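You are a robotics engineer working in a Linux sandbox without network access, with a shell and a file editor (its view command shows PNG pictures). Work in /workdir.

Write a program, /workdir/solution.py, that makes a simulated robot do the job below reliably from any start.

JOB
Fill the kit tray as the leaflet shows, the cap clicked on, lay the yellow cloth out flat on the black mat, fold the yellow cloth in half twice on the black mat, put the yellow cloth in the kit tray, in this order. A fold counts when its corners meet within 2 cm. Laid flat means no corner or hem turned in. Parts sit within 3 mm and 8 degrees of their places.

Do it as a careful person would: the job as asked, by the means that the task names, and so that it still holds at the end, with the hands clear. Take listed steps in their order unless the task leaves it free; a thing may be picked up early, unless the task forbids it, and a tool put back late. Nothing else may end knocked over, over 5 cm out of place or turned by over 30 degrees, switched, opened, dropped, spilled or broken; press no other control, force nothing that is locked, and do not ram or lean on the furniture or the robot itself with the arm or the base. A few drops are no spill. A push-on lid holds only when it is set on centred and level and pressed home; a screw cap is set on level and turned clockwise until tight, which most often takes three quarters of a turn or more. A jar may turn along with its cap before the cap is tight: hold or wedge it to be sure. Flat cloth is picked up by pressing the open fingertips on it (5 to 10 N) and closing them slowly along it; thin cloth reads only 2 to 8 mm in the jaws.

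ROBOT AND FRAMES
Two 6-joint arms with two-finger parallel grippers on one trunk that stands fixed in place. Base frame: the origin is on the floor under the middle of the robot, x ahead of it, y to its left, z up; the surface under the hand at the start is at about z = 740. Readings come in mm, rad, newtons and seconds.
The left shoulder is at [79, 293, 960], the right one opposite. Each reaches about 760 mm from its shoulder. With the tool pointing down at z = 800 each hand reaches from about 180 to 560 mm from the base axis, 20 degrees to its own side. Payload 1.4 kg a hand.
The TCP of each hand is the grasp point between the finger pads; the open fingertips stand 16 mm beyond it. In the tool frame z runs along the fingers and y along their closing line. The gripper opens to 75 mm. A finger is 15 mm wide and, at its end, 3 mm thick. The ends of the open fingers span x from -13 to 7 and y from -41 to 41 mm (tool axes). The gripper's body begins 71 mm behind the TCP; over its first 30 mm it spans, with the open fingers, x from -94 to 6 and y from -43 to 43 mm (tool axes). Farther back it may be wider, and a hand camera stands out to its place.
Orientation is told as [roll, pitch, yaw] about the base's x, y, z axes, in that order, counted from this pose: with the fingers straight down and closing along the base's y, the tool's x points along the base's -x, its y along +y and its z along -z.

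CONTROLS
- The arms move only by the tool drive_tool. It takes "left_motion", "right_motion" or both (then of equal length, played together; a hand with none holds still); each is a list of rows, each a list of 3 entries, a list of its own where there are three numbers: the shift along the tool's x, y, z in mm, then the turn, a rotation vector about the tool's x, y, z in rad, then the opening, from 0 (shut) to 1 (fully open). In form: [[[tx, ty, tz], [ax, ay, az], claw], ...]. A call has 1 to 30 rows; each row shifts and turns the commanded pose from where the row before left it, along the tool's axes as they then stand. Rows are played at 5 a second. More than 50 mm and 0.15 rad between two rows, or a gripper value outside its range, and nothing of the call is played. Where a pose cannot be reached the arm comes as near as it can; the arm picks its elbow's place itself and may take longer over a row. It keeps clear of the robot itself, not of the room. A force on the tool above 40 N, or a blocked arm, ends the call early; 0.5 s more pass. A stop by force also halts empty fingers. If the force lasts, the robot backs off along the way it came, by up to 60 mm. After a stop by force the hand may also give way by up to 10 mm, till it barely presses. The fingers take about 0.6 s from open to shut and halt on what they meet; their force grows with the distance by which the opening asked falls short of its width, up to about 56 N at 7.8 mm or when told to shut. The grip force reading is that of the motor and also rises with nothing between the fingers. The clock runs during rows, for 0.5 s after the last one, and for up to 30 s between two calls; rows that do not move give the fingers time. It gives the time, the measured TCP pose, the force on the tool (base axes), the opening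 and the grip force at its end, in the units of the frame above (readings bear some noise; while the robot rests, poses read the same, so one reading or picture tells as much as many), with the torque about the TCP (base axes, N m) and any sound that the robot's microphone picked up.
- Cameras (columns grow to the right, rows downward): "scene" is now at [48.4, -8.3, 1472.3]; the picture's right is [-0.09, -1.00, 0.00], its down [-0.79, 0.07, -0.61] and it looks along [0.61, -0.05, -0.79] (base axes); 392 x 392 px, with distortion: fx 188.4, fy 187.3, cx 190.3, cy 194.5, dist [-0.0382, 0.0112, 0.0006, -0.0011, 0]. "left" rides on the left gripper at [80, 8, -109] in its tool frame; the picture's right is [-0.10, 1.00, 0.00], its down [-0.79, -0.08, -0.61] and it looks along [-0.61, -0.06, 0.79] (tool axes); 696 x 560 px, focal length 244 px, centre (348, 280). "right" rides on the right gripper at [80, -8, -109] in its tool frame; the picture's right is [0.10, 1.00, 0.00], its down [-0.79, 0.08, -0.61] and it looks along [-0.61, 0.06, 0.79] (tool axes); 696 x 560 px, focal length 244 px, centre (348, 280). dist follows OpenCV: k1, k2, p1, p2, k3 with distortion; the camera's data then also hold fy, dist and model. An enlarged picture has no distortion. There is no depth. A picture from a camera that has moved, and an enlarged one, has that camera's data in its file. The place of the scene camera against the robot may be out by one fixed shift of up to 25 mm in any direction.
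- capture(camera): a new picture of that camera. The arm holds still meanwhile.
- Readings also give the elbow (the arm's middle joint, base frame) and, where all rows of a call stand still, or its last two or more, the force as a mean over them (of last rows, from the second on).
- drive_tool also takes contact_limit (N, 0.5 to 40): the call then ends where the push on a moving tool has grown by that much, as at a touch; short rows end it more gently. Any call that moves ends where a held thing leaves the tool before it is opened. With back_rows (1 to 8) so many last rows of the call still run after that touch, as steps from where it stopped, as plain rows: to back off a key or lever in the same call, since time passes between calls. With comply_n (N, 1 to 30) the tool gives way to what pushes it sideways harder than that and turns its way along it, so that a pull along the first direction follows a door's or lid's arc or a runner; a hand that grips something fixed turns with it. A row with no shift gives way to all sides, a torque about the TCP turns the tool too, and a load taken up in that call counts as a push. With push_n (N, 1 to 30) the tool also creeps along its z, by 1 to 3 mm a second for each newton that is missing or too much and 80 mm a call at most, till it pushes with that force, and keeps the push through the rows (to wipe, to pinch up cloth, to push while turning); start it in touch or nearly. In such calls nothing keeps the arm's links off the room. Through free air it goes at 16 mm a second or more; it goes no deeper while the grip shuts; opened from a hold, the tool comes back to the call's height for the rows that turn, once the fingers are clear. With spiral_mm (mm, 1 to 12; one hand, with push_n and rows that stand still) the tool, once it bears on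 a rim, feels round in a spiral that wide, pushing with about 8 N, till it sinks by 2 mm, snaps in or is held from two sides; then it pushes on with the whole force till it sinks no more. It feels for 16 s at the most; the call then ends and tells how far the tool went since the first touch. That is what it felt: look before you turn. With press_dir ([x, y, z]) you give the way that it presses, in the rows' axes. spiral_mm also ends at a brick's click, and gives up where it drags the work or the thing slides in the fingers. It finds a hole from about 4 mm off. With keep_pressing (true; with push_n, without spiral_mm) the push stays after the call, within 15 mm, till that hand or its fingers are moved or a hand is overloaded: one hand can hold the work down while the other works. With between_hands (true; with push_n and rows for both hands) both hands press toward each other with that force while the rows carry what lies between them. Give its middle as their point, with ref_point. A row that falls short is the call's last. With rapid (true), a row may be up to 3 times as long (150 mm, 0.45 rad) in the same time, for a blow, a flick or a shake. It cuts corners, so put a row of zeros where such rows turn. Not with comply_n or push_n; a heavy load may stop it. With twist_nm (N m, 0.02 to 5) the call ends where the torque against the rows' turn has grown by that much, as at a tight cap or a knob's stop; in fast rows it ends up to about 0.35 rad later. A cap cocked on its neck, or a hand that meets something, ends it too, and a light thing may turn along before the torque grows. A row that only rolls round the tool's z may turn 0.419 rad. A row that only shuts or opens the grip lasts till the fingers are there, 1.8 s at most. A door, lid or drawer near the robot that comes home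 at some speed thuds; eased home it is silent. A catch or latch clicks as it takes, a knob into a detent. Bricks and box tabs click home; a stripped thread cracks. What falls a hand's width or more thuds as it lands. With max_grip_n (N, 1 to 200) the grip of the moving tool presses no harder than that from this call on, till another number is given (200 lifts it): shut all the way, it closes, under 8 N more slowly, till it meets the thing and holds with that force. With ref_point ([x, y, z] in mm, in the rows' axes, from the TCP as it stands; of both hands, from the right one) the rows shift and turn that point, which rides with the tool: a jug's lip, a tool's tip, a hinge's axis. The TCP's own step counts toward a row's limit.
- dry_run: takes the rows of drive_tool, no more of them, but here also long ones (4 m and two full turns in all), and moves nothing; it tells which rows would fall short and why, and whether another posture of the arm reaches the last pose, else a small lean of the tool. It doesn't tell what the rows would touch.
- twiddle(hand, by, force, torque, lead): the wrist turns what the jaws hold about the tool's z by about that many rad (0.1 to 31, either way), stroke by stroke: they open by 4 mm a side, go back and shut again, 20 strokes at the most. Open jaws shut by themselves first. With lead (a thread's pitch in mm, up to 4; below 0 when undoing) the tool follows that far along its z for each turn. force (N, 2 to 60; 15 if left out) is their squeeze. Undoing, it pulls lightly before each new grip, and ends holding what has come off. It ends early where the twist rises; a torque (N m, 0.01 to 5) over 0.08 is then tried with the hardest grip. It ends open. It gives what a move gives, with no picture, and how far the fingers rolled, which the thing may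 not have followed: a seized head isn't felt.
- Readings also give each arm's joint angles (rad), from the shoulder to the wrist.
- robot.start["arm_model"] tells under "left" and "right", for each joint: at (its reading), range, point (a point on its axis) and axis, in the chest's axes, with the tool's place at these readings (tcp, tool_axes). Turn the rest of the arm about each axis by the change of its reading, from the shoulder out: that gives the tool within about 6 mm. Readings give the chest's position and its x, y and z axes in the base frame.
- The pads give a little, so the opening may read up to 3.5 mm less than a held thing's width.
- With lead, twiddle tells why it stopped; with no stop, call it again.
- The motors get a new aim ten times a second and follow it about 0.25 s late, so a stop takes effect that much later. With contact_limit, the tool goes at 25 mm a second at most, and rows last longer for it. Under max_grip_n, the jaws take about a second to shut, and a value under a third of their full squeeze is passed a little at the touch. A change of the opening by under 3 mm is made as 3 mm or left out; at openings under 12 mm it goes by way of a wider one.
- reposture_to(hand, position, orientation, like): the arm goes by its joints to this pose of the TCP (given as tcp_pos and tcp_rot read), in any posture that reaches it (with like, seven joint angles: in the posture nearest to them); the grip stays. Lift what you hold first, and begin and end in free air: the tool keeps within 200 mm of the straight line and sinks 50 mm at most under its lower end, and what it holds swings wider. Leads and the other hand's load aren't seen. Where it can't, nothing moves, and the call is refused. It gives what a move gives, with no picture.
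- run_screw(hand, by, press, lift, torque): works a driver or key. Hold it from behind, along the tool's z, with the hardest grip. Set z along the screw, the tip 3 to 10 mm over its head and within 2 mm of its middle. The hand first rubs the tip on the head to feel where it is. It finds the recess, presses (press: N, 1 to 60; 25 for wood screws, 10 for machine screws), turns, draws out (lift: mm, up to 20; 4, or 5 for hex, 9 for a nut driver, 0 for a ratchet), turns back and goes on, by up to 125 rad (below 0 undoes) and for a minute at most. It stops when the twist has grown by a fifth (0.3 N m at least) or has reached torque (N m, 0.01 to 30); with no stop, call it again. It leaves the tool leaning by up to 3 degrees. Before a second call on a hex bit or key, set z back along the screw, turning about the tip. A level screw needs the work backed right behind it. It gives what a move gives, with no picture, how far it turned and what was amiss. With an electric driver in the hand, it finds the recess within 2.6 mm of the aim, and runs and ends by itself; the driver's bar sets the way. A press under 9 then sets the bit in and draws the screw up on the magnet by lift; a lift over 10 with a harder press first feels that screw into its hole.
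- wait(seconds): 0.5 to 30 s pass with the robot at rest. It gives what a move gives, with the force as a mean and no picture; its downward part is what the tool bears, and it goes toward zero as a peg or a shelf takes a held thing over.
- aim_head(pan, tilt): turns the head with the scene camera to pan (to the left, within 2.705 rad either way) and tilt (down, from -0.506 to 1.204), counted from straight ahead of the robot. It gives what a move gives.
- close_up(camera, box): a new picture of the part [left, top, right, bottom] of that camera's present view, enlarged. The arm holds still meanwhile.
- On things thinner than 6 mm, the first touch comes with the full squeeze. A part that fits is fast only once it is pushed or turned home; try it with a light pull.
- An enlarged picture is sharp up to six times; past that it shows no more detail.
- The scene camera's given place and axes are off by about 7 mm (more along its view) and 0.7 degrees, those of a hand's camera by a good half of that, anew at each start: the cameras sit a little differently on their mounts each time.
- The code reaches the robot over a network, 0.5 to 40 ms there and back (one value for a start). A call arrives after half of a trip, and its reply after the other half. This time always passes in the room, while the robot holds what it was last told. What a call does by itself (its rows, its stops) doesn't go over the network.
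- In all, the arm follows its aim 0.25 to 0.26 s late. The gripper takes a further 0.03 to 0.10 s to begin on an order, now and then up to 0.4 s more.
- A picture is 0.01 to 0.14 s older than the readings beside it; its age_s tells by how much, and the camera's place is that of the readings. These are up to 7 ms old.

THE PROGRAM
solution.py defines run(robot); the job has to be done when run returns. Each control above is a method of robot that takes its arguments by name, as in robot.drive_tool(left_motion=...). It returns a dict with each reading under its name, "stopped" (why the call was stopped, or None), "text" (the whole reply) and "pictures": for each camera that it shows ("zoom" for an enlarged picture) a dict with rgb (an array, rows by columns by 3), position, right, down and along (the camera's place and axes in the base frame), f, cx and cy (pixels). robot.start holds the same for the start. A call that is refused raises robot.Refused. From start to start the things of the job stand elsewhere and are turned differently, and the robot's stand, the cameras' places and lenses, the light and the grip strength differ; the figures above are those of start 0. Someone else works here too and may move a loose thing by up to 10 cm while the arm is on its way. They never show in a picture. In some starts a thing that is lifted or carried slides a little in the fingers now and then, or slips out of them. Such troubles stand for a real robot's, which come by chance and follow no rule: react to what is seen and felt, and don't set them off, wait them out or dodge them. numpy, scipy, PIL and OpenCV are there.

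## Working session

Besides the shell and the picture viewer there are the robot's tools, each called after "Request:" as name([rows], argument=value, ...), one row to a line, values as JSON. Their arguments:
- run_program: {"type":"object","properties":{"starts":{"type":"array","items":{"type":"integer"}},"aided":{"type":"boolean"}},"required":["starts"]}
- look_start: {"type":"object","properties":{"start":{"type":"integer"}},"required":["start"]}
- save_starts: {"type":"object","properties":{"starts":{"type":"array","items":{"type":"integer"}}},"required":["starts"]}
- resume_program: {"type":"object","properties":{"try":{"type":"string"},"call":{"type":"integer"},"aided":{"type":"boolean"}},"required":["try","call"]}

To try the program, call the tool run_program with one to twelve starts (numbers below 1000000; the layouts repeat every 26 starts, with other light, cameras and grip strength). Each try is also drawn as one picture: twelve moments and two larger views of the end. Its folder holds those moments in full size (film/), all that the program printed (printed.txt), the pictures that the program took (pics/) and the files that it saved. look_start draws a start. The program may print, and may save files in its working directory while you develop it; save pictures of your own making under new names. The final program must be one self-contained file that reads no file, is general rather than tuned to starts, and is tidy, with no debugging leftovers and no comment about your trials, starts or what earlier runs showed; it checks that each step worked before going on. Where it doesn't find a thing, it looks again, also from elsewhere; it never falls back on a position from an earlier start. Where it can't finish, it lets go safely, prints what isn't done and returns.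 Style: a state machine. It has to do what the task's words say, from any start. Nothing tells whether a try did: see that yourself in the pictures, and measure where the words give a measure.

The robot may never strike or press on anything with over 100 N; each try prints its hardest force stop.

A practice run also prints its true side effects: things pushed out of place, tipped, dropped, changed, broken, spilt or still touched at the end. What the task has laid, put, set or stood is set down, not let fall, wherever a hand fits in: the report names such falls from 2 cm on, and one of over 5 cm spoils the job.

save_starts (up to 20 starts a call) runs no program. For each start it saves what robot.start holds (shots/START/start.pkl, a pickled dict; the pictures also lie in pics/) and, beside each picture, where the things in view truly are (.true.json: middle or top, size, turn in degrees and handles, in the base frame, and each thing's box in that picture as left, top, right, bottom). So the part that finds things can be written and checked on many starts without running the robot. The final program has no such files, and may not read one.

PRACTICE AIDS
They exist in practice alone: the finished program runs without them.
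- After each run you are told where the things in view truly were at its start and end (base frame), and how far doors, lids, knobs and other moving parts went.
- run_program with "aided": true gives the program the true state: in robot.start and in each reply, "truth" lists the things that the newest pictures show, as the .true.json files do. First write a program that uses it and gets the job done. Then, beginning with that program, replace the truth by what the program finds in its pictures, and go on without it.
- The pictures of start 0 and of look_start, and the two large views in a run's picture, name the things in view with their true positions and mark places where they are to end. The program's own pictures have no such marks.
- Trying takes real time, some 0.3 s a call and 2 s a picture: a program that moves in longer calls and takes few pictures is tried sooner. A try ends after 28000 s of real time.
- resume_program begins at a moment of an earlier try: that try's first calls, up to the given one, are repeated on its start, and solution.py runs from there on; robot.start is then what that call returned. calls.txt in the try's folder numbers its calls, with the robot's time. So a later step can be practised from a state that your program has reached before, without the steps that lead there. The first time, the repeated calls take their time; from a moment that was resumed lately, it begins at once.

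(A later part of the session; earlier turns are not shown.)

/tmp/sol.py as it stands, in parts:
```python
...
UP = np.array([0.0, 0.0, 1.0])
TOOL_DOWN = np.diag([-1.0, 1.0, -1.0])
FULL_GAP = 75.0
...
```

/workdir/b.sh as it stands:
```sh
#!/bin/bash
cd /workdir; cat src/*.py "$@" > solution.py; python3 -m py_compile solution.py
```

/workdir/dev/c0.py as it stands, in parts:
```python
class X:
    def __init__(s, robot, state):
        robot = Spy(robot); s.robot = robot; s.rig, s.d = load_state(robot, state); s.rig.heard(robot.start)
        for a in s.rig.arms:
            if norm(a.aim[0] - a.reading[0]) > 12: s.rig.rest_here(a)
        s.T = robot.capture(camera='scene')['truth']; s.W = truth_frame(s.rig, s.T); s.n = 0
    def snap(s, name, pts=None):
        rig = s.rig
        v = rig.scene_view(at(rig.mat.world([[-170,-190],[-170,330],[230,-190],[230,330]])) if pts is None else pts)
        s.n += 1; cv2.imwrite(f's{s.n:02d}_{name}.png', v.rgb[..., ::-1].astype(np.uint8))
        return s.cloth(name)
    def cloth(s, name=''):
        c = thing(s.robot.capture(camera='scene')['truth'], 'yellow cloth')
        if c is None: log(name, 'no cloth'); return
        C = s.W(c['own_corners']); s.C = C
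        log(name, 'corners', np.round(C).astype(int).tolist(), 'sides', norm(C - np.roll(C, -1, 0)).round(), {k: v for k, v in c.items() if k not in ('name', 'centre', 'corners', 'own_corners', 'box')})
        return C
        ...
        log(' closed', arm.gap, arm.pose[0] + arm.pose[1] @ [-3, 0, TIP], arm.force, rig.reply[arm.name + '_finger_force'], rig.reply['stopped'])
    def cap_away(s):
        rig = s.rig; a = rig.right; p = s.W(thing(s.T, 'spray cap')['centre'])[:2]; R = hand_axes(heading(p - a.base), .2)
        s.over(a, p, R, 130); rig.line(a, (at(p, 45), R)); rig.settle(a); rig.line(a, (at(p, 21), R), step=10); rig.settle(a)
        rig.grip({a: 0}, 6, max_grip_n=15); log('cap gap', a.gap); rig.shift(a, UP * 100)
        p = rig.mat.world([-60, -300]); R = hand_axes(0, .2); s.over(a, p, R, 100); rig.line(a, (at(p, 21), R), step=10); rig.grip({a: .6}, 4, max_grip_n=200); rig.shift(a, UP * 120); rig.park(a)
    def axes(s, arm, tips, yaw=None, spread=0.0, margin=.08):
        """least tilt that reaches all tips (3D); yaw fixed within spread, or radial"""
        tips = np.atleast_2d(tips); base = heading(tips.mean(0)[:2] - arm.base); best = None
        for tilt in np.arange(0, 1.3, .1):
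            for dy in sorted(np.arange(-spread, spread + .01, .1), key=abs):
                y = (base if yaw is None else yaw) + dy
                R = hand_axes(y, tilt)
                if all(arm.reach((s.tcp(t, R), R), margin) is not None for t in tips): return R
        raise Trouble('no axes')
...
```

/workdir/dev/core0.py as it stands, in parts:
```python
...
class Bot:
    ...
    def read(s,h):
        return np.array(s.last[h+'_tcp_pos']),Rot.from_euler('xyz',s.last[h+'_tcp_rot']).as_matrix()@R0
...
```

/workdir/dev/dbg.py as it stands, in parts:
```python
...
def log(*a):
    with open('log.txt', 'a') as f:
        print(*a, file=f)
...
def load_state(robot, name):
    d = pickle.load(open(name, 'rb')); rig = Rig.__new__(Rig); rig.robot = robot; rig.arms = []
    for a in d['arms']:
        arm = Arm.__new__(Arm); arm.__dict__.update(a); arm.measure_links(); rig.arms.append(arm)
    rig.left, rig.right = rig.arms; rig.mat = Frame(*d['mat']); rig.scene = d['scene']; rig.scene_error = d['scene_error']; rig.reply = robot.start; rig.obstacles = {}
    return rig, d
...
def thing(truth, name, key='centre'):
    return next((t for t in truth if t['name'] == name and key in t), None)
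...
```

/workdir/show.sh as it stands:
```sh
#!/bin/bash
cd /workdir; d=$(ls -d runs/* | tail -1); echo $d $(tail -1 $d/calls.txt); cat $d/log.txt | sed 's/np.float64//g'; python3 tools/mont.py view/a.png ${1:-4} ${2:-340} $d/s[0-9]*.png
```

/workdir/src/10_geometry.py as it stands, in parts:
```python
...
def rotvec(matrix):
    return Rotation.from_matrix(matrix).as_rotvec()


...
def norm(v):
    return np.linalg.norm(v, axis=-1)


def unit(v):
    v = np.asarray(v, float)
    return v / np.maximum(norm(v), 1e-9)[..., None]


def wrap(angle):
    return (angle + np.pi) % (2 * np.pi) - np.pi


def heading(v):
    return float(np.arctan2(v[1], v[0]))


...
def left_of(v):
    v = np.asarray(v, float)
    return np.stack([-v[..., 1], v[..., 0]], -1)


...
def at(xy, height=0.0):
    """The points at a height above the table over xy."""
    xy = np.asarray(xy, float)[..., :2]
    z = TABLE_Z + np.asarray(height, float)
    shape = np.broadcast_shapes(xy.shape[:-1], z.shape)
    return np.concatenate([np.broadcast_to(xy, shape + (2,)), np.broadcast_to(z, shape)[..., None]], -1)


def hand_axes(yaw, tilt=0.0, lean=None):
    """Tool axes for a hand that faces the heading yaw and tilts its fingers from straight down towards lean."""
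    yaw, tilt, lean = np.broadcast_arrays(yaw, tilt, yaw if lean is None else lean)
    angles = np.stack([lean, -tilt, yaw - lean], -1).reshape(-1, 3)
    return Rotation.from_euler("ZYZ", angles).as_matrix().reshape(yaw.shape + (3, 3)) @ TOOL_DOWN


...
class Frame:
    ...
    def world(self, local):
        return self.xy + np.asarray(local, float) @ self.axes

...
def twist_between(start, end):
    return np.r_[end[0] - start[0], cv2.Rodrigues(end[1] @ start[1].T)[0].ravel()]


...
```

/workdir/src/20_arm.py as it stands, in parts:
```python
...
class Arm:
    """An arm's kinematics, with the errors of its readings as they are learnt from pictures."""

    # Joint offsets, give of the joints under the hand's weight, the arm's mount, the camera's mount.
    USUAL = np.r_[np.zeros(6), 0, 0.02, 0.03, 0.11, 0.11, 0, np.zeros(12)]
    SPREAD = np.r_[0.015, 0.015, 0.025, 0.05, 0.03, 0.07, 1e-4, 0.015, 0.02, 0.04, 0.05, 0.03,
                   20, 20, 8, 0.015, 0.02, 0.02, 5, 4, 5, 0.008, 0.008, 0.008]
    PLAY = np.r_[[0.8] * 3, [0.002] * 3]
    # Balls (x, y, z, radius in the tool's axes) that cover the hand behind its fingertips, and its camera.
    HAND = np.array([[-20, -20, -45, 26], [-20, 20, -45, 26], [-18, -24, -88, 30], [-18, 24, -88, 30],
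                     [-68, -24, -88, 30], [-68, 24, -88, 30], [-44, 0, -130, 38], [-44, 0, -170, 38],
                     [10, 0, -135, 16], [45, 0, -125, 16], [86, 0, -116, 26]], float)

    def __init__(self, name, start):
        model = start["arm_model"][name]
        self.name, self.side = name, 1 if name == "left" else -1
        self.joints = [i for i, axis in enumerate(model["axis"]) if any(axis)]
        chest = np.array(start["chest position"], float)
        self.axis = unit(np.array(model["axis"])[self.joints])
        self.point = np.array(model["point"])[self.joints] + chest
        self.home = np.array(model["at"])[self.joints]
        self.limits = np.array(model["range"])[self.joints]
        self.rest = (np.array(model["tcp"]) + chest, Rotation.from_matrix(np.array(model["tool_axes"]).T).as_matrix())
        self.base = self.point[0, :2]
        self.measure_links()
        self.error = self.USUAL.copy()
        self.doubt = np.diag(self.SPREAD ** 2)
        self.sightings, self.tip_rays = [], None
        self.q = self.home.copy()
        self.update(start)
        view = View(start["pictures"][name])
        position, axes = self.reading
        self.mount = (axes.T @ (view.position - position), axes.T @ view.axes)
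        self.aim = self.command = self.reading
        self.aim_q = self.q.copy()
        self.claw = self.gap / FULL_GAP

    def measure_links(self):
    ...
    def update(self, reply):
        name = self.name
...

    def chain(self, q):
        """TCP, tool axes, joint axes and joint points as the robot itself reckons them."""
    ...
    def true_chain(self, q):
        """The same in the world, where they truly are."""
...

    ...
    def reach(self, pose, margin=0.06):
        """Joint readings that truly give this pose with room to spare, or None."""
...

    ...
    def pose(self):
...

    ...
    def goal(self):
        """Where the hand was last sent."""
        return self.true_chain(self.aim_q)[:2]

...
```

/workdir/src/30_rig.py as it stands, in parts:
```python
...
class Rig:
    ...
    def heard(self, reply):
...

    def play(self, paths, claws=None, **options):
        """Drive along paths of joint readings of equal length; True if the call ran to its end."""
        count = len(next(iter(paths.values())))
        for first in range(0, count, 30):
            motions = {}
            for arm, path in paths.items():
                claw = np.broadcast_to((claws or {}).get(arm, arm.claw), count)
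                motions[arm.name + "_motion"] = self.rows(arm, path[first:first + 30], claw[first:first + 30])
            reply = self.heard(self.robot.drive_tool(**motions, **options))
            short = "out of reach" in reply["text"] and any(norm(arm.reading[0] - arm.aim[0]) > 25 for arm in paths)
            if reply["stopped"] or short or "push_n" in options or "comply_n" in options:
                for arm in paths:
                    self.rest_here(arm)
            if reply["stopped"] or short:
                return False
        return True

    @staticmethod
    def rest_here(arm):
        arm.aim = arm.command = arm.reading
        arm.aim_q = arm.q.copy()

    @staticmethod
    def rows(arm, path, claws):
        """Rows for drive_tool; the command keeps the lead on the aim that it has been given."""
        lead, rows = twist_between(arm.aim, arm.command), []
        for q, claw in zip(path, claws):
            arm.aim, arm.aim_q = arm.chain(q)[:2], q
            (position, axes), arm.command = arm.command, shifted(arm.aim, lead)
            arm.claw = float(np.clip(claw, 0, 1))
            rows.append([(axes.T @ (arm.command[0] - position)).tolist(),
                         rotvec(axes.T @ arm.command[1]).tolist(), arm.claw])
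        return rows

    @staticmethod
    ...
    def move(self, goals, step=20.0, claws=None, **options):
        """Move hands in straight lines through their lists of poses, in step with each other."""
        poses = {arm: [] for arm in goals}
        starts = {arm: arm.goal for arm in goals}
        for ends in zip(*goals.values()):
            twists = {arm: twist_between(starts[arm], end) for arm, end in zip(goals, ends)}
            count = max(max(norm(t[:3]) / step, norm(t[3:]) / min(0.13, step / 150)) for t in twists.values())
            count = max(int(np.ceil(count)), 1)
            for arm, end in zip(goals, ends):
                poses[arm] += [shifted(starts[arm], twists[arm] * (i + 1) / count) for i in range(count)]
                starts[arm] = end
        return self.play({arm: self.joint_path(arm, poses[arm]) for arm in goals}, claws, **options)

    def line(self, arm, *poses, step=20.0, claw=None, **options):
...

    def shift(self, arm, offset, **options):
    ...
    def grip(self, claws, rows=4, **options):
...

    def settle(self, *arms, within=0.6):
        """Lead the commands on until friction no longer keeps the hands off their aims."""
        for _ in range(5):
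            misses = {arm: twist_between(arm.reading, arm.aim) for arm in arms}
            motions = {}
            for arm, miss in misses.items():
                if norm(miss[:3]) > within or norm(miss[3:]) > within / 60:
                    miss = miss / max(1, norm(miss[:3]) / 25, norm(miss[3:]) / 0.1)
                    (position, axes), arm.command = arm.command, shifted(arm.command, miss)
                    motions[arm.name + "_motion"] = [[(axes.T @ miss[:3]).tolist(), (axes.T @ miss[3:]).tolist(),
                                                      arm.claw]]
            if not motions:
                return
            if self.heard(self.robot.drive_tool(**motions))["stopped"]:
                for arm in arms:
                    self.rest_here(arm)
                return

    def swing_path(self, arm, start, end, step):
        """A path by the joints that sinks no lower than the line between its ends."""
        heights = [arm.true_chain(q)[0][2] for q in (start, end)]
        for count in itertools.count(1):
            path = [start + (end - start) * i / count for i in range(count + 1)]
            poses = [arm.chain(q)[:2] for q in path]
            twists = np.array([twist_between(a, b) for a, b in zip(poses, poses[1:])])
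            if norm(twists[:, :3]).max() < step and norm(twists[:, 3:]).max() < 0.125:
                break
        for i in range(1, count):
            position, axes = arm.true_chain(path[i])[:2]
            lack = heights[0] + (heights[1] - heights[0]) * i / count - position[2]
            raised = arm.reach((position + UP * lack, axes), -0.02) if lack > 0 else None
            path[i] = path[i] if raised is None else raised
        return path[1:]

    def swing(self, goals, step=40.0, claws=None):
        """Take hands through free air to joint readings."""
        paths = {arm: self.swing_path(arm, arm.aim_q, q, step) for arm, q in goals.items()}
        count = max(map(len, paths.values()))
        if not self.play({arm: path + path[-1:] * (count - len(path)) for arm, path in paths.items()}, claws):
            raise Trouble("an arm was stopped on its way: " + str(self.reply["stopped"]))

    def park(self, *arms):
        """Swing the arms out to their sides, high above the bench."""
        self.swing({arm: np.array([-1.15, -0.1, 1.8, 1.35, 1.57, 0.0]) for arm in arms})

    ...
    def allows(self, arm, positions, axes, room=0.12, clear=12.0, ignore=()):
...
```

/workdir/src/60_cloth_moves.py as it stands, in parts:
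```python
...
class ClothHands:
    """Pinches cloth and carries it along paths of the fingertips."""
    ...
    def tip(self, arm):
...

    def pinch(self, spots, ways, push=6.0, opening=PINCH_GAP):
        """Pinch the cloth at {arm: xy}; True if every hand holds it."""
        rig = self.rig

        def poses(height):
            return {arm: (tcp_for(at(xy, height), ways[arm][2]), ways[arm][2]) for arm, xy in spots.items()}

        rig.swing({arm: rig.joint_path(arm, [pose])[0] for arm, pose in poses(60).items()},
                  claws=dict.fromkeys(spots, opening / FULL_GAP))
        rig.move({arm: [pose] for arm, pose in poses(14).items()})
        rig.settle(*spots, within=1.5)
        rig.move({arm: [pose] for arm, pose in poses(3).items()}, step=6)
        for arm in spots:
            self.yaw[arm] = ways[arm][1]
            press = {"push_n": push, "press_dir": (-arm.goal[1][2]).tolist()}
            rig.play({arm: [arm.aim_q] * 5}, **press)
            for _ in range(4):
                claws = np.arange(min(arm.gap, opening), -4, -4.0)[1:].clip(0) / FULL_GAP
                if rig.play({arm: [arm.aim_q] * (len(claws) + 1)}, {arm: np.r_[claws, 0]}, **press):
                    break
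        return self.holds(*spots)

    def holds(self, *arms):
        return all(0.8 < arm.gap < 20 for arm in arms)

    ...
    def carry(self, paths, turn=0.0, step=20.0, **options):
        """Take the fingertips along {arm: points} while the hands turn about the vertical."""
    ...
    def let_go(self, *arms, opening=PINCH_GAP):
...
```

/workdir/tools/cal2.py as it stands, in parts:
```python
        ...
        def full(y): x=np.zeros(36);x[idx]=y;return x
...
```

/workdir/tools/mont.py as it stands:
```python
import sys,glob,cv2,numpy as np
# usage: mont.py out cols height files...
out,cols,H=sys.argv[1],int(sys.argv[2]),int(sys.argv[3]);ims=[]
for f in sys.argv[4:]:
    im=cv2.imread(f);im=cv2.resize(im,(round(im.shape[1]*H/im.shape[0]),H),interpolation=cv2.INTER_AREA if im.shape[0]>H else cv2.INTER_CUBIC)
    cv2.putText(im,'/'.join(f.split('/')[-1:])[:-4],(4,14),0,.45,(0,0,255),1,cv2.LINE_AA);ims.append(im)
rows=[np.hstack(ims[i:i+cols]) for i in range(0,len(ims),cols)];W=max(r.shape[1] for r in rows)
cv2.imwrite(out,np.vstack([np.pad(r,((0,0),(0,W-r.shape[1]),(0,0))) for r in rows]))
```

```bash
cd /workdir; d=$(ls -d runs/* | tail -1); cat $d/log.txt | tr -s ' '; grep reposture $d/spy.txt | cut -c300-700; cat > tools/fr.py <<'E'
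import pickle,sys,numpy as np,cv2
D=pickle.load(open(sys.argv[1],'rb'));np.set_printoptions(precision=1,suppress=True,linewidth=150)
im=np.full((600,1200,3),255,np.uint8)
for k,n in enumerate(('left','right')):
    d=[x for x in D if x[0]==n];dq=np.array([x[1] for x in d]);e=np.array([x[2]-x[3] for x in d])*1000;lev=np.array([x[4] for x in d])
    for j in range(6):
        m=np.abs(dq[:,j])>.02;A=np.c_[np.sign(dq[m,j]),np.ones(m.sum())];c=np.linalg.lstsq(A,e[m,j],rcond=None)[0];print(n,j,m.sum(),'fric,bias',c,'res',(e[m,j]-A@c).std().round(1))
        cv2.line(im,(j*200,150+300*k),(j*200+190,150+300*k),(0,0,0));cv2.line(im,(j*200+100,300*k),(j*200+100,290+300*k),(0,0,0))
        for i in range(len(d)): cv2.circle(im,(int(j*200+100+np.clip(dq[i,j],-.1,.1)*900),int(150+300*k-e[i,j]*4)),3,(255,0,0) if i%2 else (0,0,255),-1)
cv2.imwrite('view/a.png',im)
E
python3 tools/fr.py $d/k.pkl
```

```text
over tip [ 519.5 -219.1 866.6] c-r [ 0.6 -0.8 -4.5] dq [ 1. 11. -1. -4. 7. -7.] F [-2.1 -0.3 1. ] 60.5
first up tip [ 515.8 -219.5 832.6] c-r [ 4. -0.4 9.3] dq [ 0. -14. -13. 6. 6. -3.] F [ 6.2 -0.3 -1.6] 63.8
first down tip [ 523.9 -218.8 764.5] c-r [-3.8 -1.2 -8.4] dq [ 1. 14. 10. -9. 5. -2.] F [-3.7 -0.3 2.3] 65.3
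pushed tip [ 524.3 -219.3 742.5] c-r [0. 0. 0.] dq [0. 0. 0. 0. 0. 0.] F [-0.3 -0.2 5.2] 67.4
up tip [ 513.6 -221.7 791. ] c-r [ 6.2 1.7 20.8] dq [ 1. -34. -25. 27. -2. -0.] F [-4.3 -0.6 -1.5] 68.8
synced tip [ 516.2 -220.3 803. ] c-r [3.6 0.3 8.9] dq [ -0. -20. -1. -3. 0. -1.] F [-2.4 -0.5 -2.8] 69.5
after sync up tip [ 517.4 -221. 833.8] c-r [2.4 1. 8.1] dq [ 2. -19. 2. -4. 1. -0.] F [-0.7 -0.8 -1.8] 70.5
after sync down tip [ 523.7 -221. 763.6] c-r [-3.6 0.9 -7.5] dq [ 3. 12. 10. -9. 0. 1.] F [0.5 0.7 2.3] 72.0
up tip [ 516.8 -220.5 804.8] c-r [3. 0.5 7.1] dq [ 0. -15. -3. -1. 0. -1.] F [ 0. 0.4 -1.9] 73.2
synced tip [ 516.9 -220.7 804.7] c-r [2.9 0.7 7.2] dq [ 1. -15. -2. -1. 0. -1.] F [-0.6 -0.8 -0.9] 73.9
after sync up tip [ 516.7 -220.8 832.9] c-r [3.1 0.8 9. ] dq [ 1. -19. -2. -2. 1. -1.] F [-1.9 -0.9 -2.5] 74.8
after sync down tip [ 522.7 -219.4 763.1] c-r [-2.7 -0.6 -7. ] dq [ 0. 12. 8. -9. 1. -0.] F [-0.5 0.6 1.6] 76.4
synced tip [ 522.6 -219.9 762.9] c-r [-2.6 -0.1 -6.8] dq [ 1. 10. 10. -12. 1. 0.] F [-4.3 -0.5 3.2] 77.1
after sync up tip [ 516.4 -220.6 832.6] c-r [3.5 0.6 9.3] dq [ 0. -13. -14. 8. 0. -1.] F [-1. 0.1 -2.7] 78.7
after sync down tip [ 522.9 -219.3 763.7] c-r [-2.8 -0.7 -7.6] dq [-0. 15. 4. -6. 0. -1.] F [-2.4 0.1 2.2] 80.2
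9145, -0.1291161239906151]}   []
04925064, -0.12911611424394176]}   []
759895, -0.12912852198562558]}   []
left 0 43 fric,bias [ 3.  -2.3] res 3.0
left 1 41 fric,bias [11.9 -1.5] res 10.6
left 2 46 fric,bias [3.1 7.2] res 21.1
left 3 39 fric,bias [ 6.4 -4.6] res 8.2
left 4 36 fric,bias [ 6.7 -2.7] res 3.6
left 5 38 fric,bias [ 6.1 -4. ] res 2.7
right 0 43 fric,bias [3.5 0.7] res 1.9
right 1 36 fric,bias [12.6 -1.2] res 4.6
right 2 44 fric,bias [ 7.3 -1.1] res 4.6
right 3 47 fric,bias [ 5.2 -0.6] res 4.3
right 4 47 fric,bias [6.7 0.5] res 2.9
right 5 48 fric,bias [5.1 0.7] res 2.4
```

View /workdir/view/a.png

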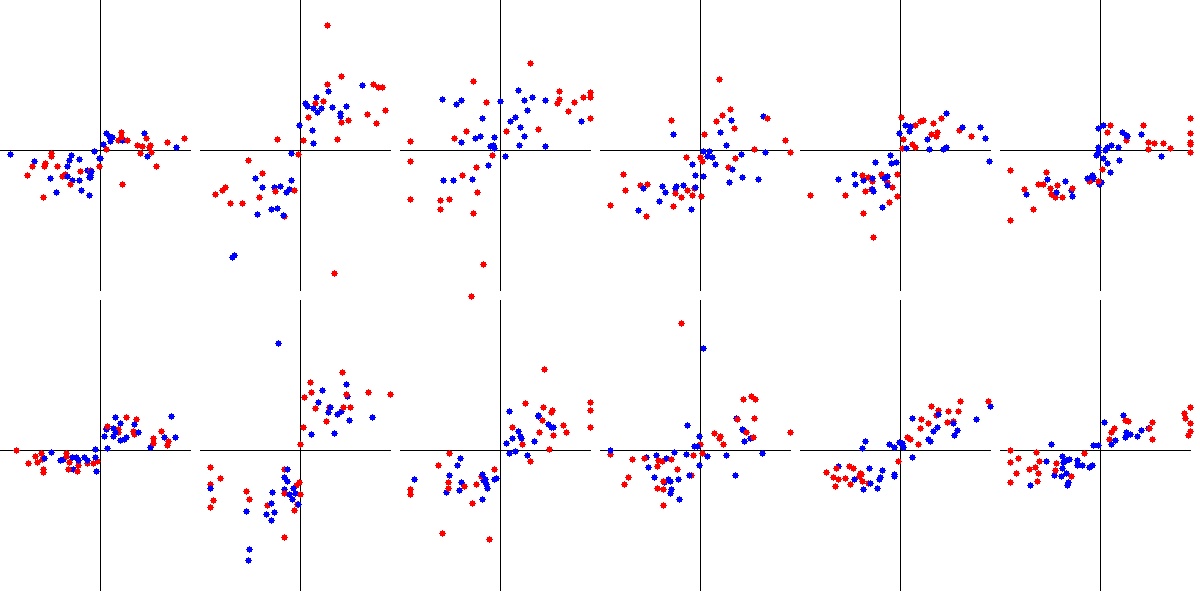

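```bash
cd /workdir; python3 - <<'E'
s=open('src/20_arm.py').read()
s=s.replace('''    # Balls (x''','''    STIFFNESS = np.array([80, 80, 80, 20, 20, 20]) * 1000.0
    # Balls (x''')
s=s.replace('''        self.aim = self.command = self.reading
        self.aim_q = self.q.copy()
        self.claw = self.gap / FULL_GAP
''','''        self.friction = np.array([3.0, 11.0, 7.0, 5.0, 6.0, 4.0]) / 1000
        self.claw = self.gap / FULL_GAP
        self.rest_here()

    def rest_here(self):
        """Go on from where the hand is; the robot's own commanded pose is then known only roughly."""
        self.aim, self.lead = self.q.copy(), np.zeros(6)
        self.command, self.in_step = self.reading, False

    def row_to(self, q, claw):
        """The next row for drive_tool; it leads each moving joint by as much as its friction holds it back."""
        moved = q - self.aim
        self.lead = self.lead + np.minimum(np.abs(moved) / 0.004, 1) * (self.friction * np.sign(moved) - self.lead)
        self.aim, self.claw = q, float(np.clip(claw, 0, 1))
        (position, axes), self.command = self.command, self.chain(np.clip(q + self.lead, *self.limits.T))[:2]
        return [(axes.T @ (self.command[0] - position)).tolist(), rotvec(axes.T @ self.command[1]).tolist(), self.claw]

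    def give(self, force):
        """How far the joints' aims must lie beyond a touch for the hand to push with this force."""
        position, _, axes, points = self.true_chain(self.aim)
        return np.cross(axes, position - points) @ force / self.STIFFNESS
''')
s=s.replace("self.true_chain(self.aim_q)","self.true_chain(self.aim)")
open('src/20_arm.py','w').write(s)
s=open('src/30_rig.py').read()
a=s.index('    def play(self');b=s.index('    @staticmethod\n    def joint_path')
s=s[:a]+'''    def play(self, paths, claws=None, **options):
        """Drive along paths of joint readings of equal length; True if the call ran to its end."""
        count = len(next(iter(paths.values())))
        for first in range(0, count, 30):
            motions = {}
            for arm, path in paths.items():
                claw = np.broadcast_to((claws or {}).get(arm, arm.claw), count)
                motions[arm.name + "_motion"] = [arm.row_to(*row) for row in list(zip(path, claw))[first:first + 30]]
            reply = self.heard(self.robot.drive_tool(**motions, **options))
            short = "out of reach" in reply["text"] and any(norm(arm.pose[0] - arm.goal[0]) > 25 for arm in paths)
            if reply["stopped"] or short or "push_n" in options or "comply_n" in options:
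                for arm in paths:
                    arm.rest_here()
            if reply["stopped"] or short:
                return False
        return True

    def sync(self, *arms):
        """In free air, give the robot an absolute aim so that its commanded pose is known again."""
        for arm in arms:
            if arm.in_step:
                continue
            position, axes = arm.chain(arm.aim)[:2]
            angles = Rotation.from_matrix(axes @ TOOL_DOWN).as_euler("xyz")
            like = np.zeros(7)
            like[arm.joints] = arm.aim
            try:
                self.heard(self.robot.reposture_to(hand=arm.name, position=position.tolist(),
                                                   orientation=angles.tolist(), like=like.tolist()))
            except self.robot.Refused:
                continue
            arm.command, arm.lead, arm.in_step = (position, axes), np.zeros(6), not self.reply["stopped"]

'''+s[b:]
a=s.index('    def settle(self');b=s.index('    def swing_path')
s=s[:a]+'''    def settle(self, *arms, within=0.7):
        """Lead the joints on until friction no longer keeps the hands off their aims."""
        for _ in range(5):
            misses = {arm: twist_between(arm.pose, arm.goal) for arm in arms}
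            off = [arm for arm, miss in misses.items() if max(norm(miss[:3]), 60 * norm(miss[3:])) > within]
            for arm in off:
                lag = np.clip(arm.aim - arm.q, -0.03, 0.03)
                back = np.sign(lag) * np.maximum(np.abs(arm.lead) - np.abs(lag), np.abs(lag))
                lead = np.where(lag * arm.lead >= 0, arm.lead + lag, back)
                arm.lead = np.where(np.abs(lag) > within / 900, lead, arm.lead)
            if not off or not self.play({arm: [arm.aim] for arm in off}):
                return

'''+s[b:]
s=s.replace('''        paths = {arm: self.swing_path(arm, arm.aim_q, q, step) for arm, q in goals.items()}
''','''        self.sync(*goals)
        paths = {arm: self.swing_path(arm, arm.aim, q, step) for arm, q in goals.items()}
''')
s=s.replace('''str(self.reply["stopped"]))
''','''str(self.reply["stopped"]))
        for arm in goals:
            lag = np.clip(arm.aim - arm.q, -0.01, 0.01) * arm.lead / arm.friction
            arm.friction = np.clip(arm.friction + 0.15 * lag * arm.in_step, 0.001, 0.03)
''')
s=s.replace("aim_q","aim").replace("step=40.0, claws","step=34.0, claws").replace("norm(twists[:, 3:]).max() < 0.125","norm(twists[:, 3:]).max() < 0.105").replace("min(0.13, step / 150)","min(0.105, step / 150)")
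open('src/30_rig.py','w').write(s)
s=open('src/60_cloth_moves.py').read()
a=s.index("        rig.move({arm: [pose] for arm, pose in poses(14)");b=s.index("    def holds")
s=s[:a]+'''        rig.move({arm: [pose] for arm, pose in poses(16).items()})
        rig.settle(*spots, within=2.5)
        rig.move({arm: [pose] for arm, pose in poses(2).items()}, step=6)
        touch = {arm: arm.aim for arm in spots}
        pressed = {arm: arm.aim + arm.give(-UP * push) for arm in spots}
        rig.play({arm: np.linspace(touch[arm], pressed[arm], 4)[1:] for arm in spots})
        for _ in range(4):
            gaps = {arm: np.linspace(min(arm.gap, opening), 0, 9)[1:] / FULL_GAP for arm in spots}
            if rig.play({arm: [pressed[arm]] * 8 for arm in spots}, gaps):
                break
            rig.sync(*spots)
        rig.play({arm: [touch[arm]] for arm in spots}, dict.fromkeys(spots, 0))
        self.yaw.update({arm: ways[arm][1] for arm in spots})
        return self.holds(*spots)

'''+s[b:]
s=s.replace("push=6.0","push=7.0")
open('src/60_cloth_moves.py','w').write(s)
s=open('dev/dbg.py').read()
s=s.replace("arm.measure_links(); rig.arms.append(arm)","arm.measure_links(); arm.friction = a.get('friction', np.array([3.0, 11.0, 7.0, 5.0, 6.0, 4.0]) / 1000); arm.update(robot.start); arm.rest_here(); arm.claw = 0 if arm.gap < 12 else arm.gap / 75; rig.arms.append(arm)")
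open('dev/dbg.py','w').write(s)
s=open('dev/c0.py').read()
s=s.replace('''        for a in s.rig.arms:
            if norm(a.aim[0] - a.reading[0]) > 12: s.rig.rest_here(a)
''','''        s.H = ClothHands(s.rig)
''')
s=s[:s.index("    def pinch(s")]+s[s.index("    def cap_away"):s.index("    def axes(s")]
open('dev/c0.py','w').write(s)
E
cat > dev/c1.py <<'E'
def inset(C, i, d=25):
    return C[i, :2] + d * unit(unit(C[(i + 1) % 4, :2] - C[i, :2]) + unit(C[i - 1, :2] - C[i, :2]))
def two(x, pl, pr, cl=None, cr=None, **kw):
    rig = x.rig; l, r = rig.arms; H = x.H
    spots = {a: np.array(p, float) for a, p in ((l, pl), (r, pr)) if p is not None}
    plan = H.plan(spots, {l: cl, r: cr}); log('plan', plan and (round(plan[0], 2), np.array([w[1] for w in plan[1].values()])))
    ok = H.pinch(spots, plan[1], **kw); log('pinch', ok, [(a.gap, (a.pose[0] - a.goal[0]).round(1)) for a in spots])
def lay(x, width, name, height=270):
    rig = x.rig; l, r = rig.arms; H = x.H; M = rig.mat
    line = H.tip(l)[:2] - H.tip(r)[:2]; turn = wrap(M.yaw + np.pi / 2 - heading(line))
    P = lambda f, h: {a: at(M.world([f, 20 + a.side * width / 2]), h) for a in (l, r)}
    path = lambda *ps: {a: [p[a] for p in ps] for a in (l, r)}
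    H.carry({a: [H.tip(a) + UP * 50, P(120, height)[a]] for a in (l, r)}, turn); x.snap(name + 'up'); log(l.gap, r.gap, l.force, r.force)
    H.carry(path(P(150, height - 20), P(-70, 25), P(-100, 6))); x.cloth('laid')
    H.let_go(l, r); rig.park(l, r); return x.snap(name)
E
cat > dev/c2.py <<'E'
def run(robot):
    x = X(robot, '/workdir/runs/009_start14/state.pkl'); rig = x.rig; l, r = rig.arms; C = x.cloth()
    e = unit(C[0, :2] - C[3, :2]); n = -left_of(e)
    two(x, C[3, :2] + 18 * (e + n), C[0, :2] + 18 * (n - e)); lay(x, 242 - 36 - 10, 'a')
E
./b.sh dev/dbg.py dev/c0.py dev/c1.py dev/c2.py
```

```text
(no output)
```

Request:
resume_program(try="runs/018_start14", call=121, aided=true)

```text
start 14: the program ran to its end; ended at 212 s after 21 calls; force stops 0; side effects: none; picture: runs/022_start14/film.png
truly, at the start (base frame, mm): screen spray middle [640.0, -219.0, 784.0], turned -47.0 degrees; dust brush middle [585.0, -173.0, 776.0], turned 101.0 degrees; swab tube middle [591.0, -88.0, 773.0], turned 122.0 degrees; spray cap middle [489.0, -113.0, 753.0], turned 57.0 degrees; yellow cloth middle [362.0, 198.0, 759.0], its own corners [[320.0, 298.0, 741.0], [368.0, 220.0, 741.0], [449.0, 172.0, 757.0], [278.0, 156.0, 741.0]], 30% lying open; black mat top [422.0, -135.0, 740.0], turned -90.0 degrees; kit tray top [545.0, 154.0, 744.0], turned -90.0 degrees; kit tray middle [545.0, 185.0, 755.0], turned -90.0 degrees; thumb nut middle [555.0, -355.0, 745.0], turned -90.0 degrees; thumb nut middle [607.0, -355.0, 745.0], turned -90.0 degrees; face plate middle [635.0, -470.0, 755.0], turned -90.0 degrees; panel rest middle [635.0, -470.0, 746.0], turned -90.0 degrees
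truly, at the end (base frame, mm): screen spray middle [640.0, -219.0, 784.0], turned -47.0 degrees; dust brush middle [389.0, -244.0, 776.0], turned 67.0 degrees; swab tube middle [591.0, -88.0, 773.0], turned 122.0 degrees; spray cap middle [360.0, -435.0, 753.0], turned 42.0 degrees; yellow cloth middle [425.0, -25.0, 750.0], its own corners [[529.0, -53.0, 742.0], [506.0, 10.0, 741.0], [352.0, -24.0, 741.0], [395.0, -4.0, 745.0]], 42% lying open; black mat top [422.0, -135.0, 740.0], turned -90.0 degrees; kit tray top [545.0, 154.0, 744.0], turned -90.0 degrees
```

```bash
cd /workdir; ./show.sh; d=$(ls -d runs/* | tail -1); sed "s/[a-z]* joints allow a turn about the tool's z of: \[[^]]*\]//g" $d/spy.txt | cut -c1-250 | sed -n 3,16p
```

```text
runs/022_start14 142 211.8 s capture
 corners [[533, -171, 742], [396, -195, 757], [320, 5, 754], [399, 30, 743]] sides [140. 214.  84. 242.] {'top_z': 768.0, 'lies_open': 0.55}
plan ((0.0), array([-0.72,  0.29]))
pinch True [(1.9, array([0.2, 1.8, 2.7])), (13.5, array([-1.3,  0.3,  1.4]))]
aup corners [[564, -63, 819], [541, -27, 751], [509, 11, 862], [571, 4, 965]] sides [ 80. 122. 120. 161.] {'top_z': 1024.0, 'lies_open': 0.18}
1.9 13.5 [-0.9 -0.8 -0.9] [-8.1 -0.5 -4.4]
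laid corners [[526, -29, 741], [504, 33, 741], [350, -1, 741], [383, 18, 749]] sides [ 66. 158.  39. 151.] {'top_z': 774.0, 'lies_open': 0.42}
a corners [[527, -30, 742], [504, 33, 741], [350, -1, 741], [393, 19, 745]] sides [ 67. 158.  48. 143.] {'top_z': 773.0, 'lies_open': 0.42}
3 176.9 reposture_to {'hand': 'left', 'position': [154.5999423748459, 504.69973860689385, 1008.7000629285229], 'orientation': [0.002000008083917204, -0.11000002700877443, 1.147999643803161], 'like': [-1.137277781775401, -0.10447182108334341, 0.0, 1.7
4 177.6 reposture_to {'hand': 'right', 'position': [151.40011969902548, -505.1995459942344, 1007.6992720709634], 'orientation': [0.003999998860579668, -0.09100200885912413, -1.143000075941492], 'like': [-1.1529557842589009, -0.09104205846574728, 0.0,
5 183.8 drive_tool {'left_motion': 28, 'right_motion': 28}   |  [[388.3, -22.1, 816.4], 29.9, [4.2, -3.1, -0.6], [509.3, -185.7, 814.7], 29.8, [-0.4, -0.7, 0.1]]
6 185.0 drive_tool {'left_motion': 3, 'right_motion': 3}   |  [[385.4, -21.8, 771.9], 29.9, [0.7, -0.1, 1.2], [508.7, -186.3, 772.9], 29.8, [1.2, 0.7, 1.7]]
7 185.7 drive_tool {'left_motion': 1}   [[387.6, -21.3, 771.3], 29.9, [-3.9, 4.9, 1.7]]
8 186.9 drive_tool {'left_motion': 3, 'right_motion': 3}   |  [[386.6, -20.6, 759.9], 29.9, [-1.2, 0.4, 3.2], [508.9, -186.3, 759.2], 29.8, [2.4, 0.4, 1.8]]
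9 188.0 drive_tool {'left_motion': 3, 'right_motion': 3}   |  [[387.2, -20.1, 758.3], 29.8, [0.4, -0.2, 9.3], [508.5, -186.1, 756.4], 29.8, [2.6, 1.1, 6.6]]
10 191.7 drive_tool {'left_motion': 8, 'right_motion': 8}   |  [[388.0, -18.0, 757.9], 1.9, [0.0, 2.1, 9.1], [507.4, -186.4, 756.2], 13.6, [-3.4, -1.5, 8.1]]
11 192.5 drive_tool {'left_motion': 1, 'right_motion': 1}   |  [[388.2, -19.0, 760.4], 1.9, [-4.0, 3.9, -0.1], [506.7, -187.3, 758.6], 13.5, [1.1, 0.7, -1.1]]
12 197.5 drive_tool {'left_motion': 22, 'right_motion': 22}   |  [[526.6, -10.3, 1019.6], 1.9, [-0.9, -0.8, -0.9], [533.2, -210.5, 1022.8], 13.5, [-8.1, -0.5, -4.4]]
13 None close_up {'camera': 'scene', 'box': [114, 138, 268, 292]}   []
14 None capture {'camera': 'scene'}   []
15 203.2 drive_tool {'left_motion': 25, 'right_motion': 25}   |  [[318.5, -18.4, 765.4], 1.9, [4.8, -3.4, 1.4], [314.7, -212.0, 759.2], 13.5, [4.7, 0.3, -1.4]]
16 None capture {'camera': 'scene'}   []
```

```bash
cd /workdir; cat > dev/c2.py <<'E'
def run(robot):
    x = X(robot, '/workdir/runs/009_start14/state.pkl'); rig = x.rig; l, r = rig.arms; a = r
    for name, h, to in (('spray cap', 21, [-120, -420]), ('swab tube', 45, [-60, -420]), ('dust brush', 40, [-120, -350]), ('screen spray', 45, [-50, -350])):
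        p = x.W(thing(x.T, name)['centre'])[:2]; to = rig.mat.world(to)
        for tilt in np.arange(0, 1.2, .1):
            R = hand_axes(heading(p - a.base), tilt)
            if all(rig.allows(a, at(p, k), R) for k in (h, 130)): break
        rig.swing({a: a.reach((at(p, 130), R))}, claws={a: .8}); rig.line(a, (at(p, h + 25), R)); rig.settle(a, within=2); rig.line(a, (at(p, h), R), step=10)
        e = a.pose[0] - a.goal[0]; t = x.robot.n; rig.settle(a); log(name, tilt, e, a.pose[0] - a.goal[0], x.robot.n - t)
        rig.grip({a: 0}, 6, max_grip_n=15); log('gap', a.gap); rig.line(a, (at(p, 130), R))
        R = hand_axes(heading(to - a.base), tilt); rig.swing({a: a.reach((at(to, 130), R))}); rig.line(a, (at(to, h + 15), R)); rig.line(a, (at(to, h), R), step=5); rig.grip({a: .6}, 4, max_grip_n=200); rig.shift(a, UP * 110)
    rig.park(a); log(a.friction * 1000); x.snap('clear')
E
./b.sh dev/dbg.py dev/c0.py dev/c1.py dev/c2.py
```

```text
(no output)
```

Request:
resume_program(try="runs/009_start14", call=41, aided=true)

```text
start 14: the program ran to its end; ended at 166 s after 68 calls; force stops 0; side effects: none; picture: runs/023_start14/film.png
truly, at the start (base frame, mm): screen spray middle [640.0, -219.0, 784.0], turned -47.0 degrees; dust brush middle [585.0, -173.0, 776.0], turned 101.0 degrees; swab tube middle [591.0, -88.0, 773.0], turned 122.0 degrees; spray cap middle [489.0, -113.0, 753.0], turned 57.0 degrees; yellow cloth middle [362.0, 198.0, 759.0], its own corners [[320.0, 298.0, 741.0], [368.0, 220.0, 741.0], [449.0, 172.0, 757.0], [278.0, 156.0, 741.0]], 30% lying open; black mat top [422.0, -135.0, 740.0], turned -90.0 degrees; kit tray top [545.0, 154.0, 744.0], turned -90.0 degrees; kit tray middle [545.0, 185.0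, 755.0], turned -90.0 degrees; thumb nut middle [555.0, -355.0, 745.0], turned -90.0 degrees; thumb nut middle [607.0, -355.0, 745.0], turned -90.0 degrees; face plate middle [635.0, -470.0, 755.0], turned -90.0 degrees; panel rest middle [635.0, -470.0, 746.0], turned -90.0 degrees
truly, at the end (base frame, mm): screen spray middle [395.0, -493.0, 784.0], turned -91.0 degrees; dust brush middle [297.0, -477.0, 776.0], turned 50.0 degrees; swab tube middle [358.0, -549.0, 773.0], turned 61.0 degrees; spray cap middle [300.0, -551.0, 753.0], turned -3.0 degrees; yellow cloth middle [362.0, 198.0, 759.0], its own corners [[320.0, 298.0, 741.0], [368.0, 220.0, 741.0], [449.0, 172.0, 757.0], [278.0, 156.0, 741.0]], 30% lying open; black mat top [422.0, -135.0, 740.0], turned -90.0 degrees; kit tray top [545.0, 154.0, 744.0], turned -90.0 degrees
```

```bash
cd /workdir; ./show.sh
```

```text
runs/023_start14 109 165.9 s capture
spray cap 0.1 [-1.25 -0.32  0.55] [-1.83 -0.5  -0.63] 5
gap 24.5
swab tube 0.5 [-2.77 -0.21 -1.22] [1.73 1.52 3.97] 5
gap 25.1
dust brush 0.4 [-2.06 -0.85 -1.58] [0.09 0.22 0.4 ] 4
gap 20.2
screen spray 0.5 [-1.71  1.51 -0.33] [-4.23 -1.45 -8.56] 5
gap 31.2
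[ 2.36 12.36 10.12  6.78  4.39  3.62]
clear corners [[318, 321, 741], [366, 243, 741], [447, 195, 757], [276, 179, 741]] sides [ 92.  96. 172. 148.] {'top_z': 803.0, 'lies_open': 0.3}
```

```bash
cd /workdir; cat > dev/c2.py <<'E'
def run(robot):
    x = X(robot, '/workdir/runs/009_start14/state.pkl'); rig = x.rig; l, r = rig.arms; a = r
    p = np.array([600., -200]); R = hand_axes(heading(p - a.base), .5)
    rig.swing({a: a.reach((at(p, 130), R))}); rig.line(a, (at(p, 70), R)); rig.line(a, (at(p, 45), R), step=10)
    def go(lead, n=1):
        a.lead = lead / 1000; rig.play({a: [a.aim] * n}); log('lead', (a.lead * 1000).round(), 'q-aim', ((a.q - a.aim) * 1000).round(1), (a.pose[0] - a.goal[0]).round(1))
    L = a.lead * 1000; go(L); go(L, 5)
    for j in (1, 2, 3):
        log('joint', j)
        for d in (2, 4, 6, 8, 0, -8, -16, -20, -24, -28, -32, 0):
            go(L + np.eye(6)[j] * d * np.sign(L[j]))
E
./b.sh dev/dbg.py dev/c0.py dev/c1.py dev/c2.py
```

```text
(no output)
```

Request:
resume_program(try="runs/023_start14", call=109, aided=true)

```text
start 14: the program ran to its end; ended at 204 s after 43 calls; force stops 0; side effects: none; picture: runs/024_start14/film.png
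truly, at the start (base frame, mm): screen spray middle [640.0, -219.0, 784.0], turned -47.0 degrees; dust brush middle [585.0, -173.0, 776.0], turned 101.0 degrees; swab tube middle [591.0, -88.0, 773.0], turned 122.0 degrees; spray cap middle [489.0, -113.0, 753.0], turned 57.0 degrees; yellow cloth middle [362.0, 198.0, 759.0], its own corners [[320.0, 298.0, 741.0], [368.0, 220.0, 741.0], [449.0, 172.0, 757.0], [278.0, 156.0, 741.0]], 30% lying open; black mat top [422.0, -135.0, 740.0], turned -90.0 degrees; kit tray top [545.0, 154.0, 744.0], turned -90.0 degrees; kit tray middle [545.0, 185.0, 755.0], turned -90.0 degrees; thumb nut middle [555.0, -355.0, 745.0], turned -90.0 degrees; thumb nut middle [607.0, -355.0, 745.0], turned -90.0 degrees; face plate middle [635.0, -470.0, 755.0], turned -90.0 degrees; panel rest middle [635.0, -470.0, 746.0], turned -90.0 degrees
truly, at the end (base frame, mm): swab tube middle [359.0, -549.0, 773.0], turned 61.0 degrees; spray cap middle [300.0, -551.0, 753.0], turned -3.0 degrees; yellow cloth middle [362.0, 198.0, 759.0], its own corners [[320.0, 298.0, 741.0], [368.0, 220.0, 741.0], [449.0, 172.0, 757.0], [278.0, 156.0, 741.0]], 30% lying open; black mat top [422.0, -135.0, 740.0], turned -90.0 degrees; kit tray top [545.0, 154.0, 744.0], turned -90.0 degrees; thumb nut middle [607.0, -355.0, 745.0], turned -90.0 degrees; thumb nut middle [555.0, -355.0, 745.0], turned -90.0 degrees; thumb nut middle [659.0, -355.0, 745.0], turned -90.0 degrees; thumb nut middle [711.0, -355.0, 745.0], turned -90.0 degrees; face plate middle [635.0, -470.0, 755.0], turned -90.0 degrees; panel rest middle [635.0, -470.0, 746.0], turned -90.0 degrees; encoder knob middle [770.0, -440.0, 747.0], turned -90.0 degrees; encoder knob middle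 [770.0, -500.0, 747.0], turned -90.0 degrees; care kit leaflet middle [855.0, 77.0, 873.0], turned -81.0 degrees; terminal case middle [635.0, -645.0, 766.0], turned -90.0 degrees
```

```bash
cd /workdir; d=$(ls -d runs/* | tail -1); cat $d/log.txt | tr -s ' '
```

```text
lead [ 3. 11. 7. -5. -4. -4.] q-aim [ 1.4 -1.3 -1.8 5.4 -3.5 -3.7] [-0.6 1.1 0.8]
lead [ 3. 11. 7. -5. -4. -4.] q-aim [ 1.5 -1.5 -0.9 4.7 -3.5 -3.7] [-0.7 1.1 0.7]
joint 1
lead [ 3. 13. 7. -5. -4. -4.] q-aim [ 1.4 -1. -0.2 2.6 -3.6 -3.7] [-0.5 1.1 0.4]
lead [ 3. 15. 7. -5. -4. -4.] q-aim [ 1.2 -1.3 9.3 -6.7 -3.7 -3.8] [-1.4 0.9 -1.7]
lead [ 3. 17. 7. -5. -4. -4.] q-aim [ 1.7 -1. 15.2 -11.9 -3.3 -3.5] [-2.2 1. -3.3]
lead [ 3. 19. 7. -5. -4. -4.] q-aim [ 2.7 4.9 11.6 -6.2 -1.9 -3.2] [-3.3 1.1 -5.6]
lead [ 3. 11. 7. -5. -4. -4.] q-aim [ 1. 4.9 7.7 -6.3 -2.2 -2.6] [-2. 0.5 -4.5]
lead [ 3. 3. 7. -5. -4. -4.] q-aim [ 0.6 4.7 6.7 0. -3.8 -3.4] [-3. 0.3 -4.5]
lead [ 3. -5. 7. -5. -4. -4.] q-aim [ 2.4 3.1 1.6 4.5 -1.2 -1.6] [-2.3 1.1 -2.4]
lead [ 3. -9. 7. -5. -4. -4.] q-aim [ 0.7 3.5 4.1 -8.4 -2.3 -2.4] [-0.1 0.6 -2.5]
lead [ 3. -13. 7. -5. -4. -4.] q-aim [ 0.5 3.1 4.1 -8. -2.4 -2.6] [-0.1 0.5 -2.3]
lead [ 3. -17. 7. -5. -4. -4.] q-aim [-0.9 1.9 3.7 -3.4 -3.1 -4.9] [-0.7 -0.3 -1.9]
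lead [ 3. -21. 7. -5. -4. -4.] q-aim [ 0.9 -1.1 1.2 0.9 -2.3 -5. ] [-0.5 0.6 0.1]
lead [ 3. 11. 7. -5. -4. -4.] q-aim [ 1.5 2.1 0.9 -3.9 -3.3 -6.1] [ 0.1 1.1 -1.1]
joint 2
lead [ 3. 11. 9. -5. -4. -4.] q-aim [ 1.5 1.3 7.4 -7.6 -3. -6.2] [-1. 0.9 -2.4]
lead [ 3. 11. 11. -5. -4. -4.] q-aim [ 2. -0.2 19.1 -14.9 -1.4 -4.2] [-2.8 0.7 -4.7]
lead [ 3. 11. 13. -5. -4. -4.] q-aim [ 0.4 1.4 17.1 -3.1 -3.3 -5.6] [-5. -0.2 -5.7]
lead [ 3. 11. 15. -5. -4. -4.] q-aim [ 0.5 1.5 16. -2.2 -3.3 -5.4] [-4.9 -0.1 -5.5]
lead [ 3. 11. 7. -5. -4. -4.] q-aim [ 0.9 4. 9.4 -3.1 -3.2 -5.6] [-3.1 0.3 -4.7]
lead [ 3. 11. -1. -5. -4. -4.] q-aim [ 1.7 2.3 4. -2.3 -1.6 -4.5] [-1.3 0.8 -2.3]
lead [ 3. 11. -9. -5. -4. -4.] q-aim [ 1.8 2. 0.5 -7.6 -1.7 -5.5] [ 1.1 1.2 -0.6]
lead [ 3. 11. -13. -5. -4. -4.] q-aim [ 2.3 3.4 -9.9 -3.6 -2.1 -4.7] [3.1 1.9 1.5]
lead [ 3. 11. -17. -5. -4. -4.] q-aim [ 1.3 3.3 -9.6 -5.8 -2.8 -5.5] [3.6 1.5 1.6]
lead [ 3. 11. -21. -5. -4. -4.] q-aim [ 2.4 3.4 -20. -5.6 -2.6 -7.2] [6.8 2.5 4.9]
lead [ 3. 11. -25. -5. -4. -4.] q-aim [ 2.7 3.5 -21.2 -4.6 -1.4 -5.2] [6.9 2.6 5.1]
lead [ 3. 11. 7. -5. -4. -4.] q-aim [ 0.4 2. 3.7 -5.6 -2.7 -5.3] [-0.3 0.4 -1.8]
joint 3
lead [ 3. 11. 7. -7. -4. -4.] q-aim [ 1.3 3.6 5. -4.5 -1.8 -4.8] [-1.3 0.6 -3.1]
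lead [ 3. 11. 7. -9. -4. -4.] q-aim [ 1.1 3.7 5.2 -4.8 -1.9 -5. ] [-1.3 0.5 -3.2]
lead [ 3. 11. 7. -11. -4. -4.] q-aim [ 1.8 4.4 7.3 -12.5 -3.1 -5.8] [-0.4 1.2 -3.6]
lead [ 3. 11. 7. -13. -4. -4.] q-aim [ 1. 4.3 7.8 -13. -3.5 -6.5] [-0.4 0.8 -3.7]
lead [ 3. 11. 7. -5. -4. -4.] q-aim [ 1.5 3.3 11.1 -15.3 -2.3 -4.3] [-0.8 0.9 -4. ]
lead [ 3. 11. 7. 3. -4. -4.] q-aim [ 2.4 3.7 10.5 -6. -3.7 -6. ] [-2.9 1.2 -4.7]
lead [ 3. 11. 7. 11. -4. -4.] q-aim [-1.4 2.6 13.2 0.7 -4.1 -5.4] [-4.7 -1. -5.4]
lead [ 3. 11. 7. 15. -4. -4.] q-aim [ 0.3 4. 11.2 12.2 -3.8 -6.4] [-7.1 -0.5 -6.3]
lead [ 3. 11. 7. 19. -4. -4.] q-aim [ 0.3 3.4 11. 13. -3.8 -6.4] [-7.1 -0.5 -6. ]
lead [ 3. 11. 7. 23. -4. -4.] q-aim [ 0.3 3.8 11.2 12.5 -3.8 -6.4] [-7.1 -0.5 -6.2]
lead [ 3. 11. 7. 27. -4. -4.] q-aim [ 0. 1.6 15.4 18.6 -3.5 -4.5] [-9.4 -1. -6.8]
lead [ 3. 11. 7. -5. -4. -4.] q-aim [ 0.8 4.5 9.1 -9.3 -4. -5.3] [-1.7 0.6 -4.5]
```

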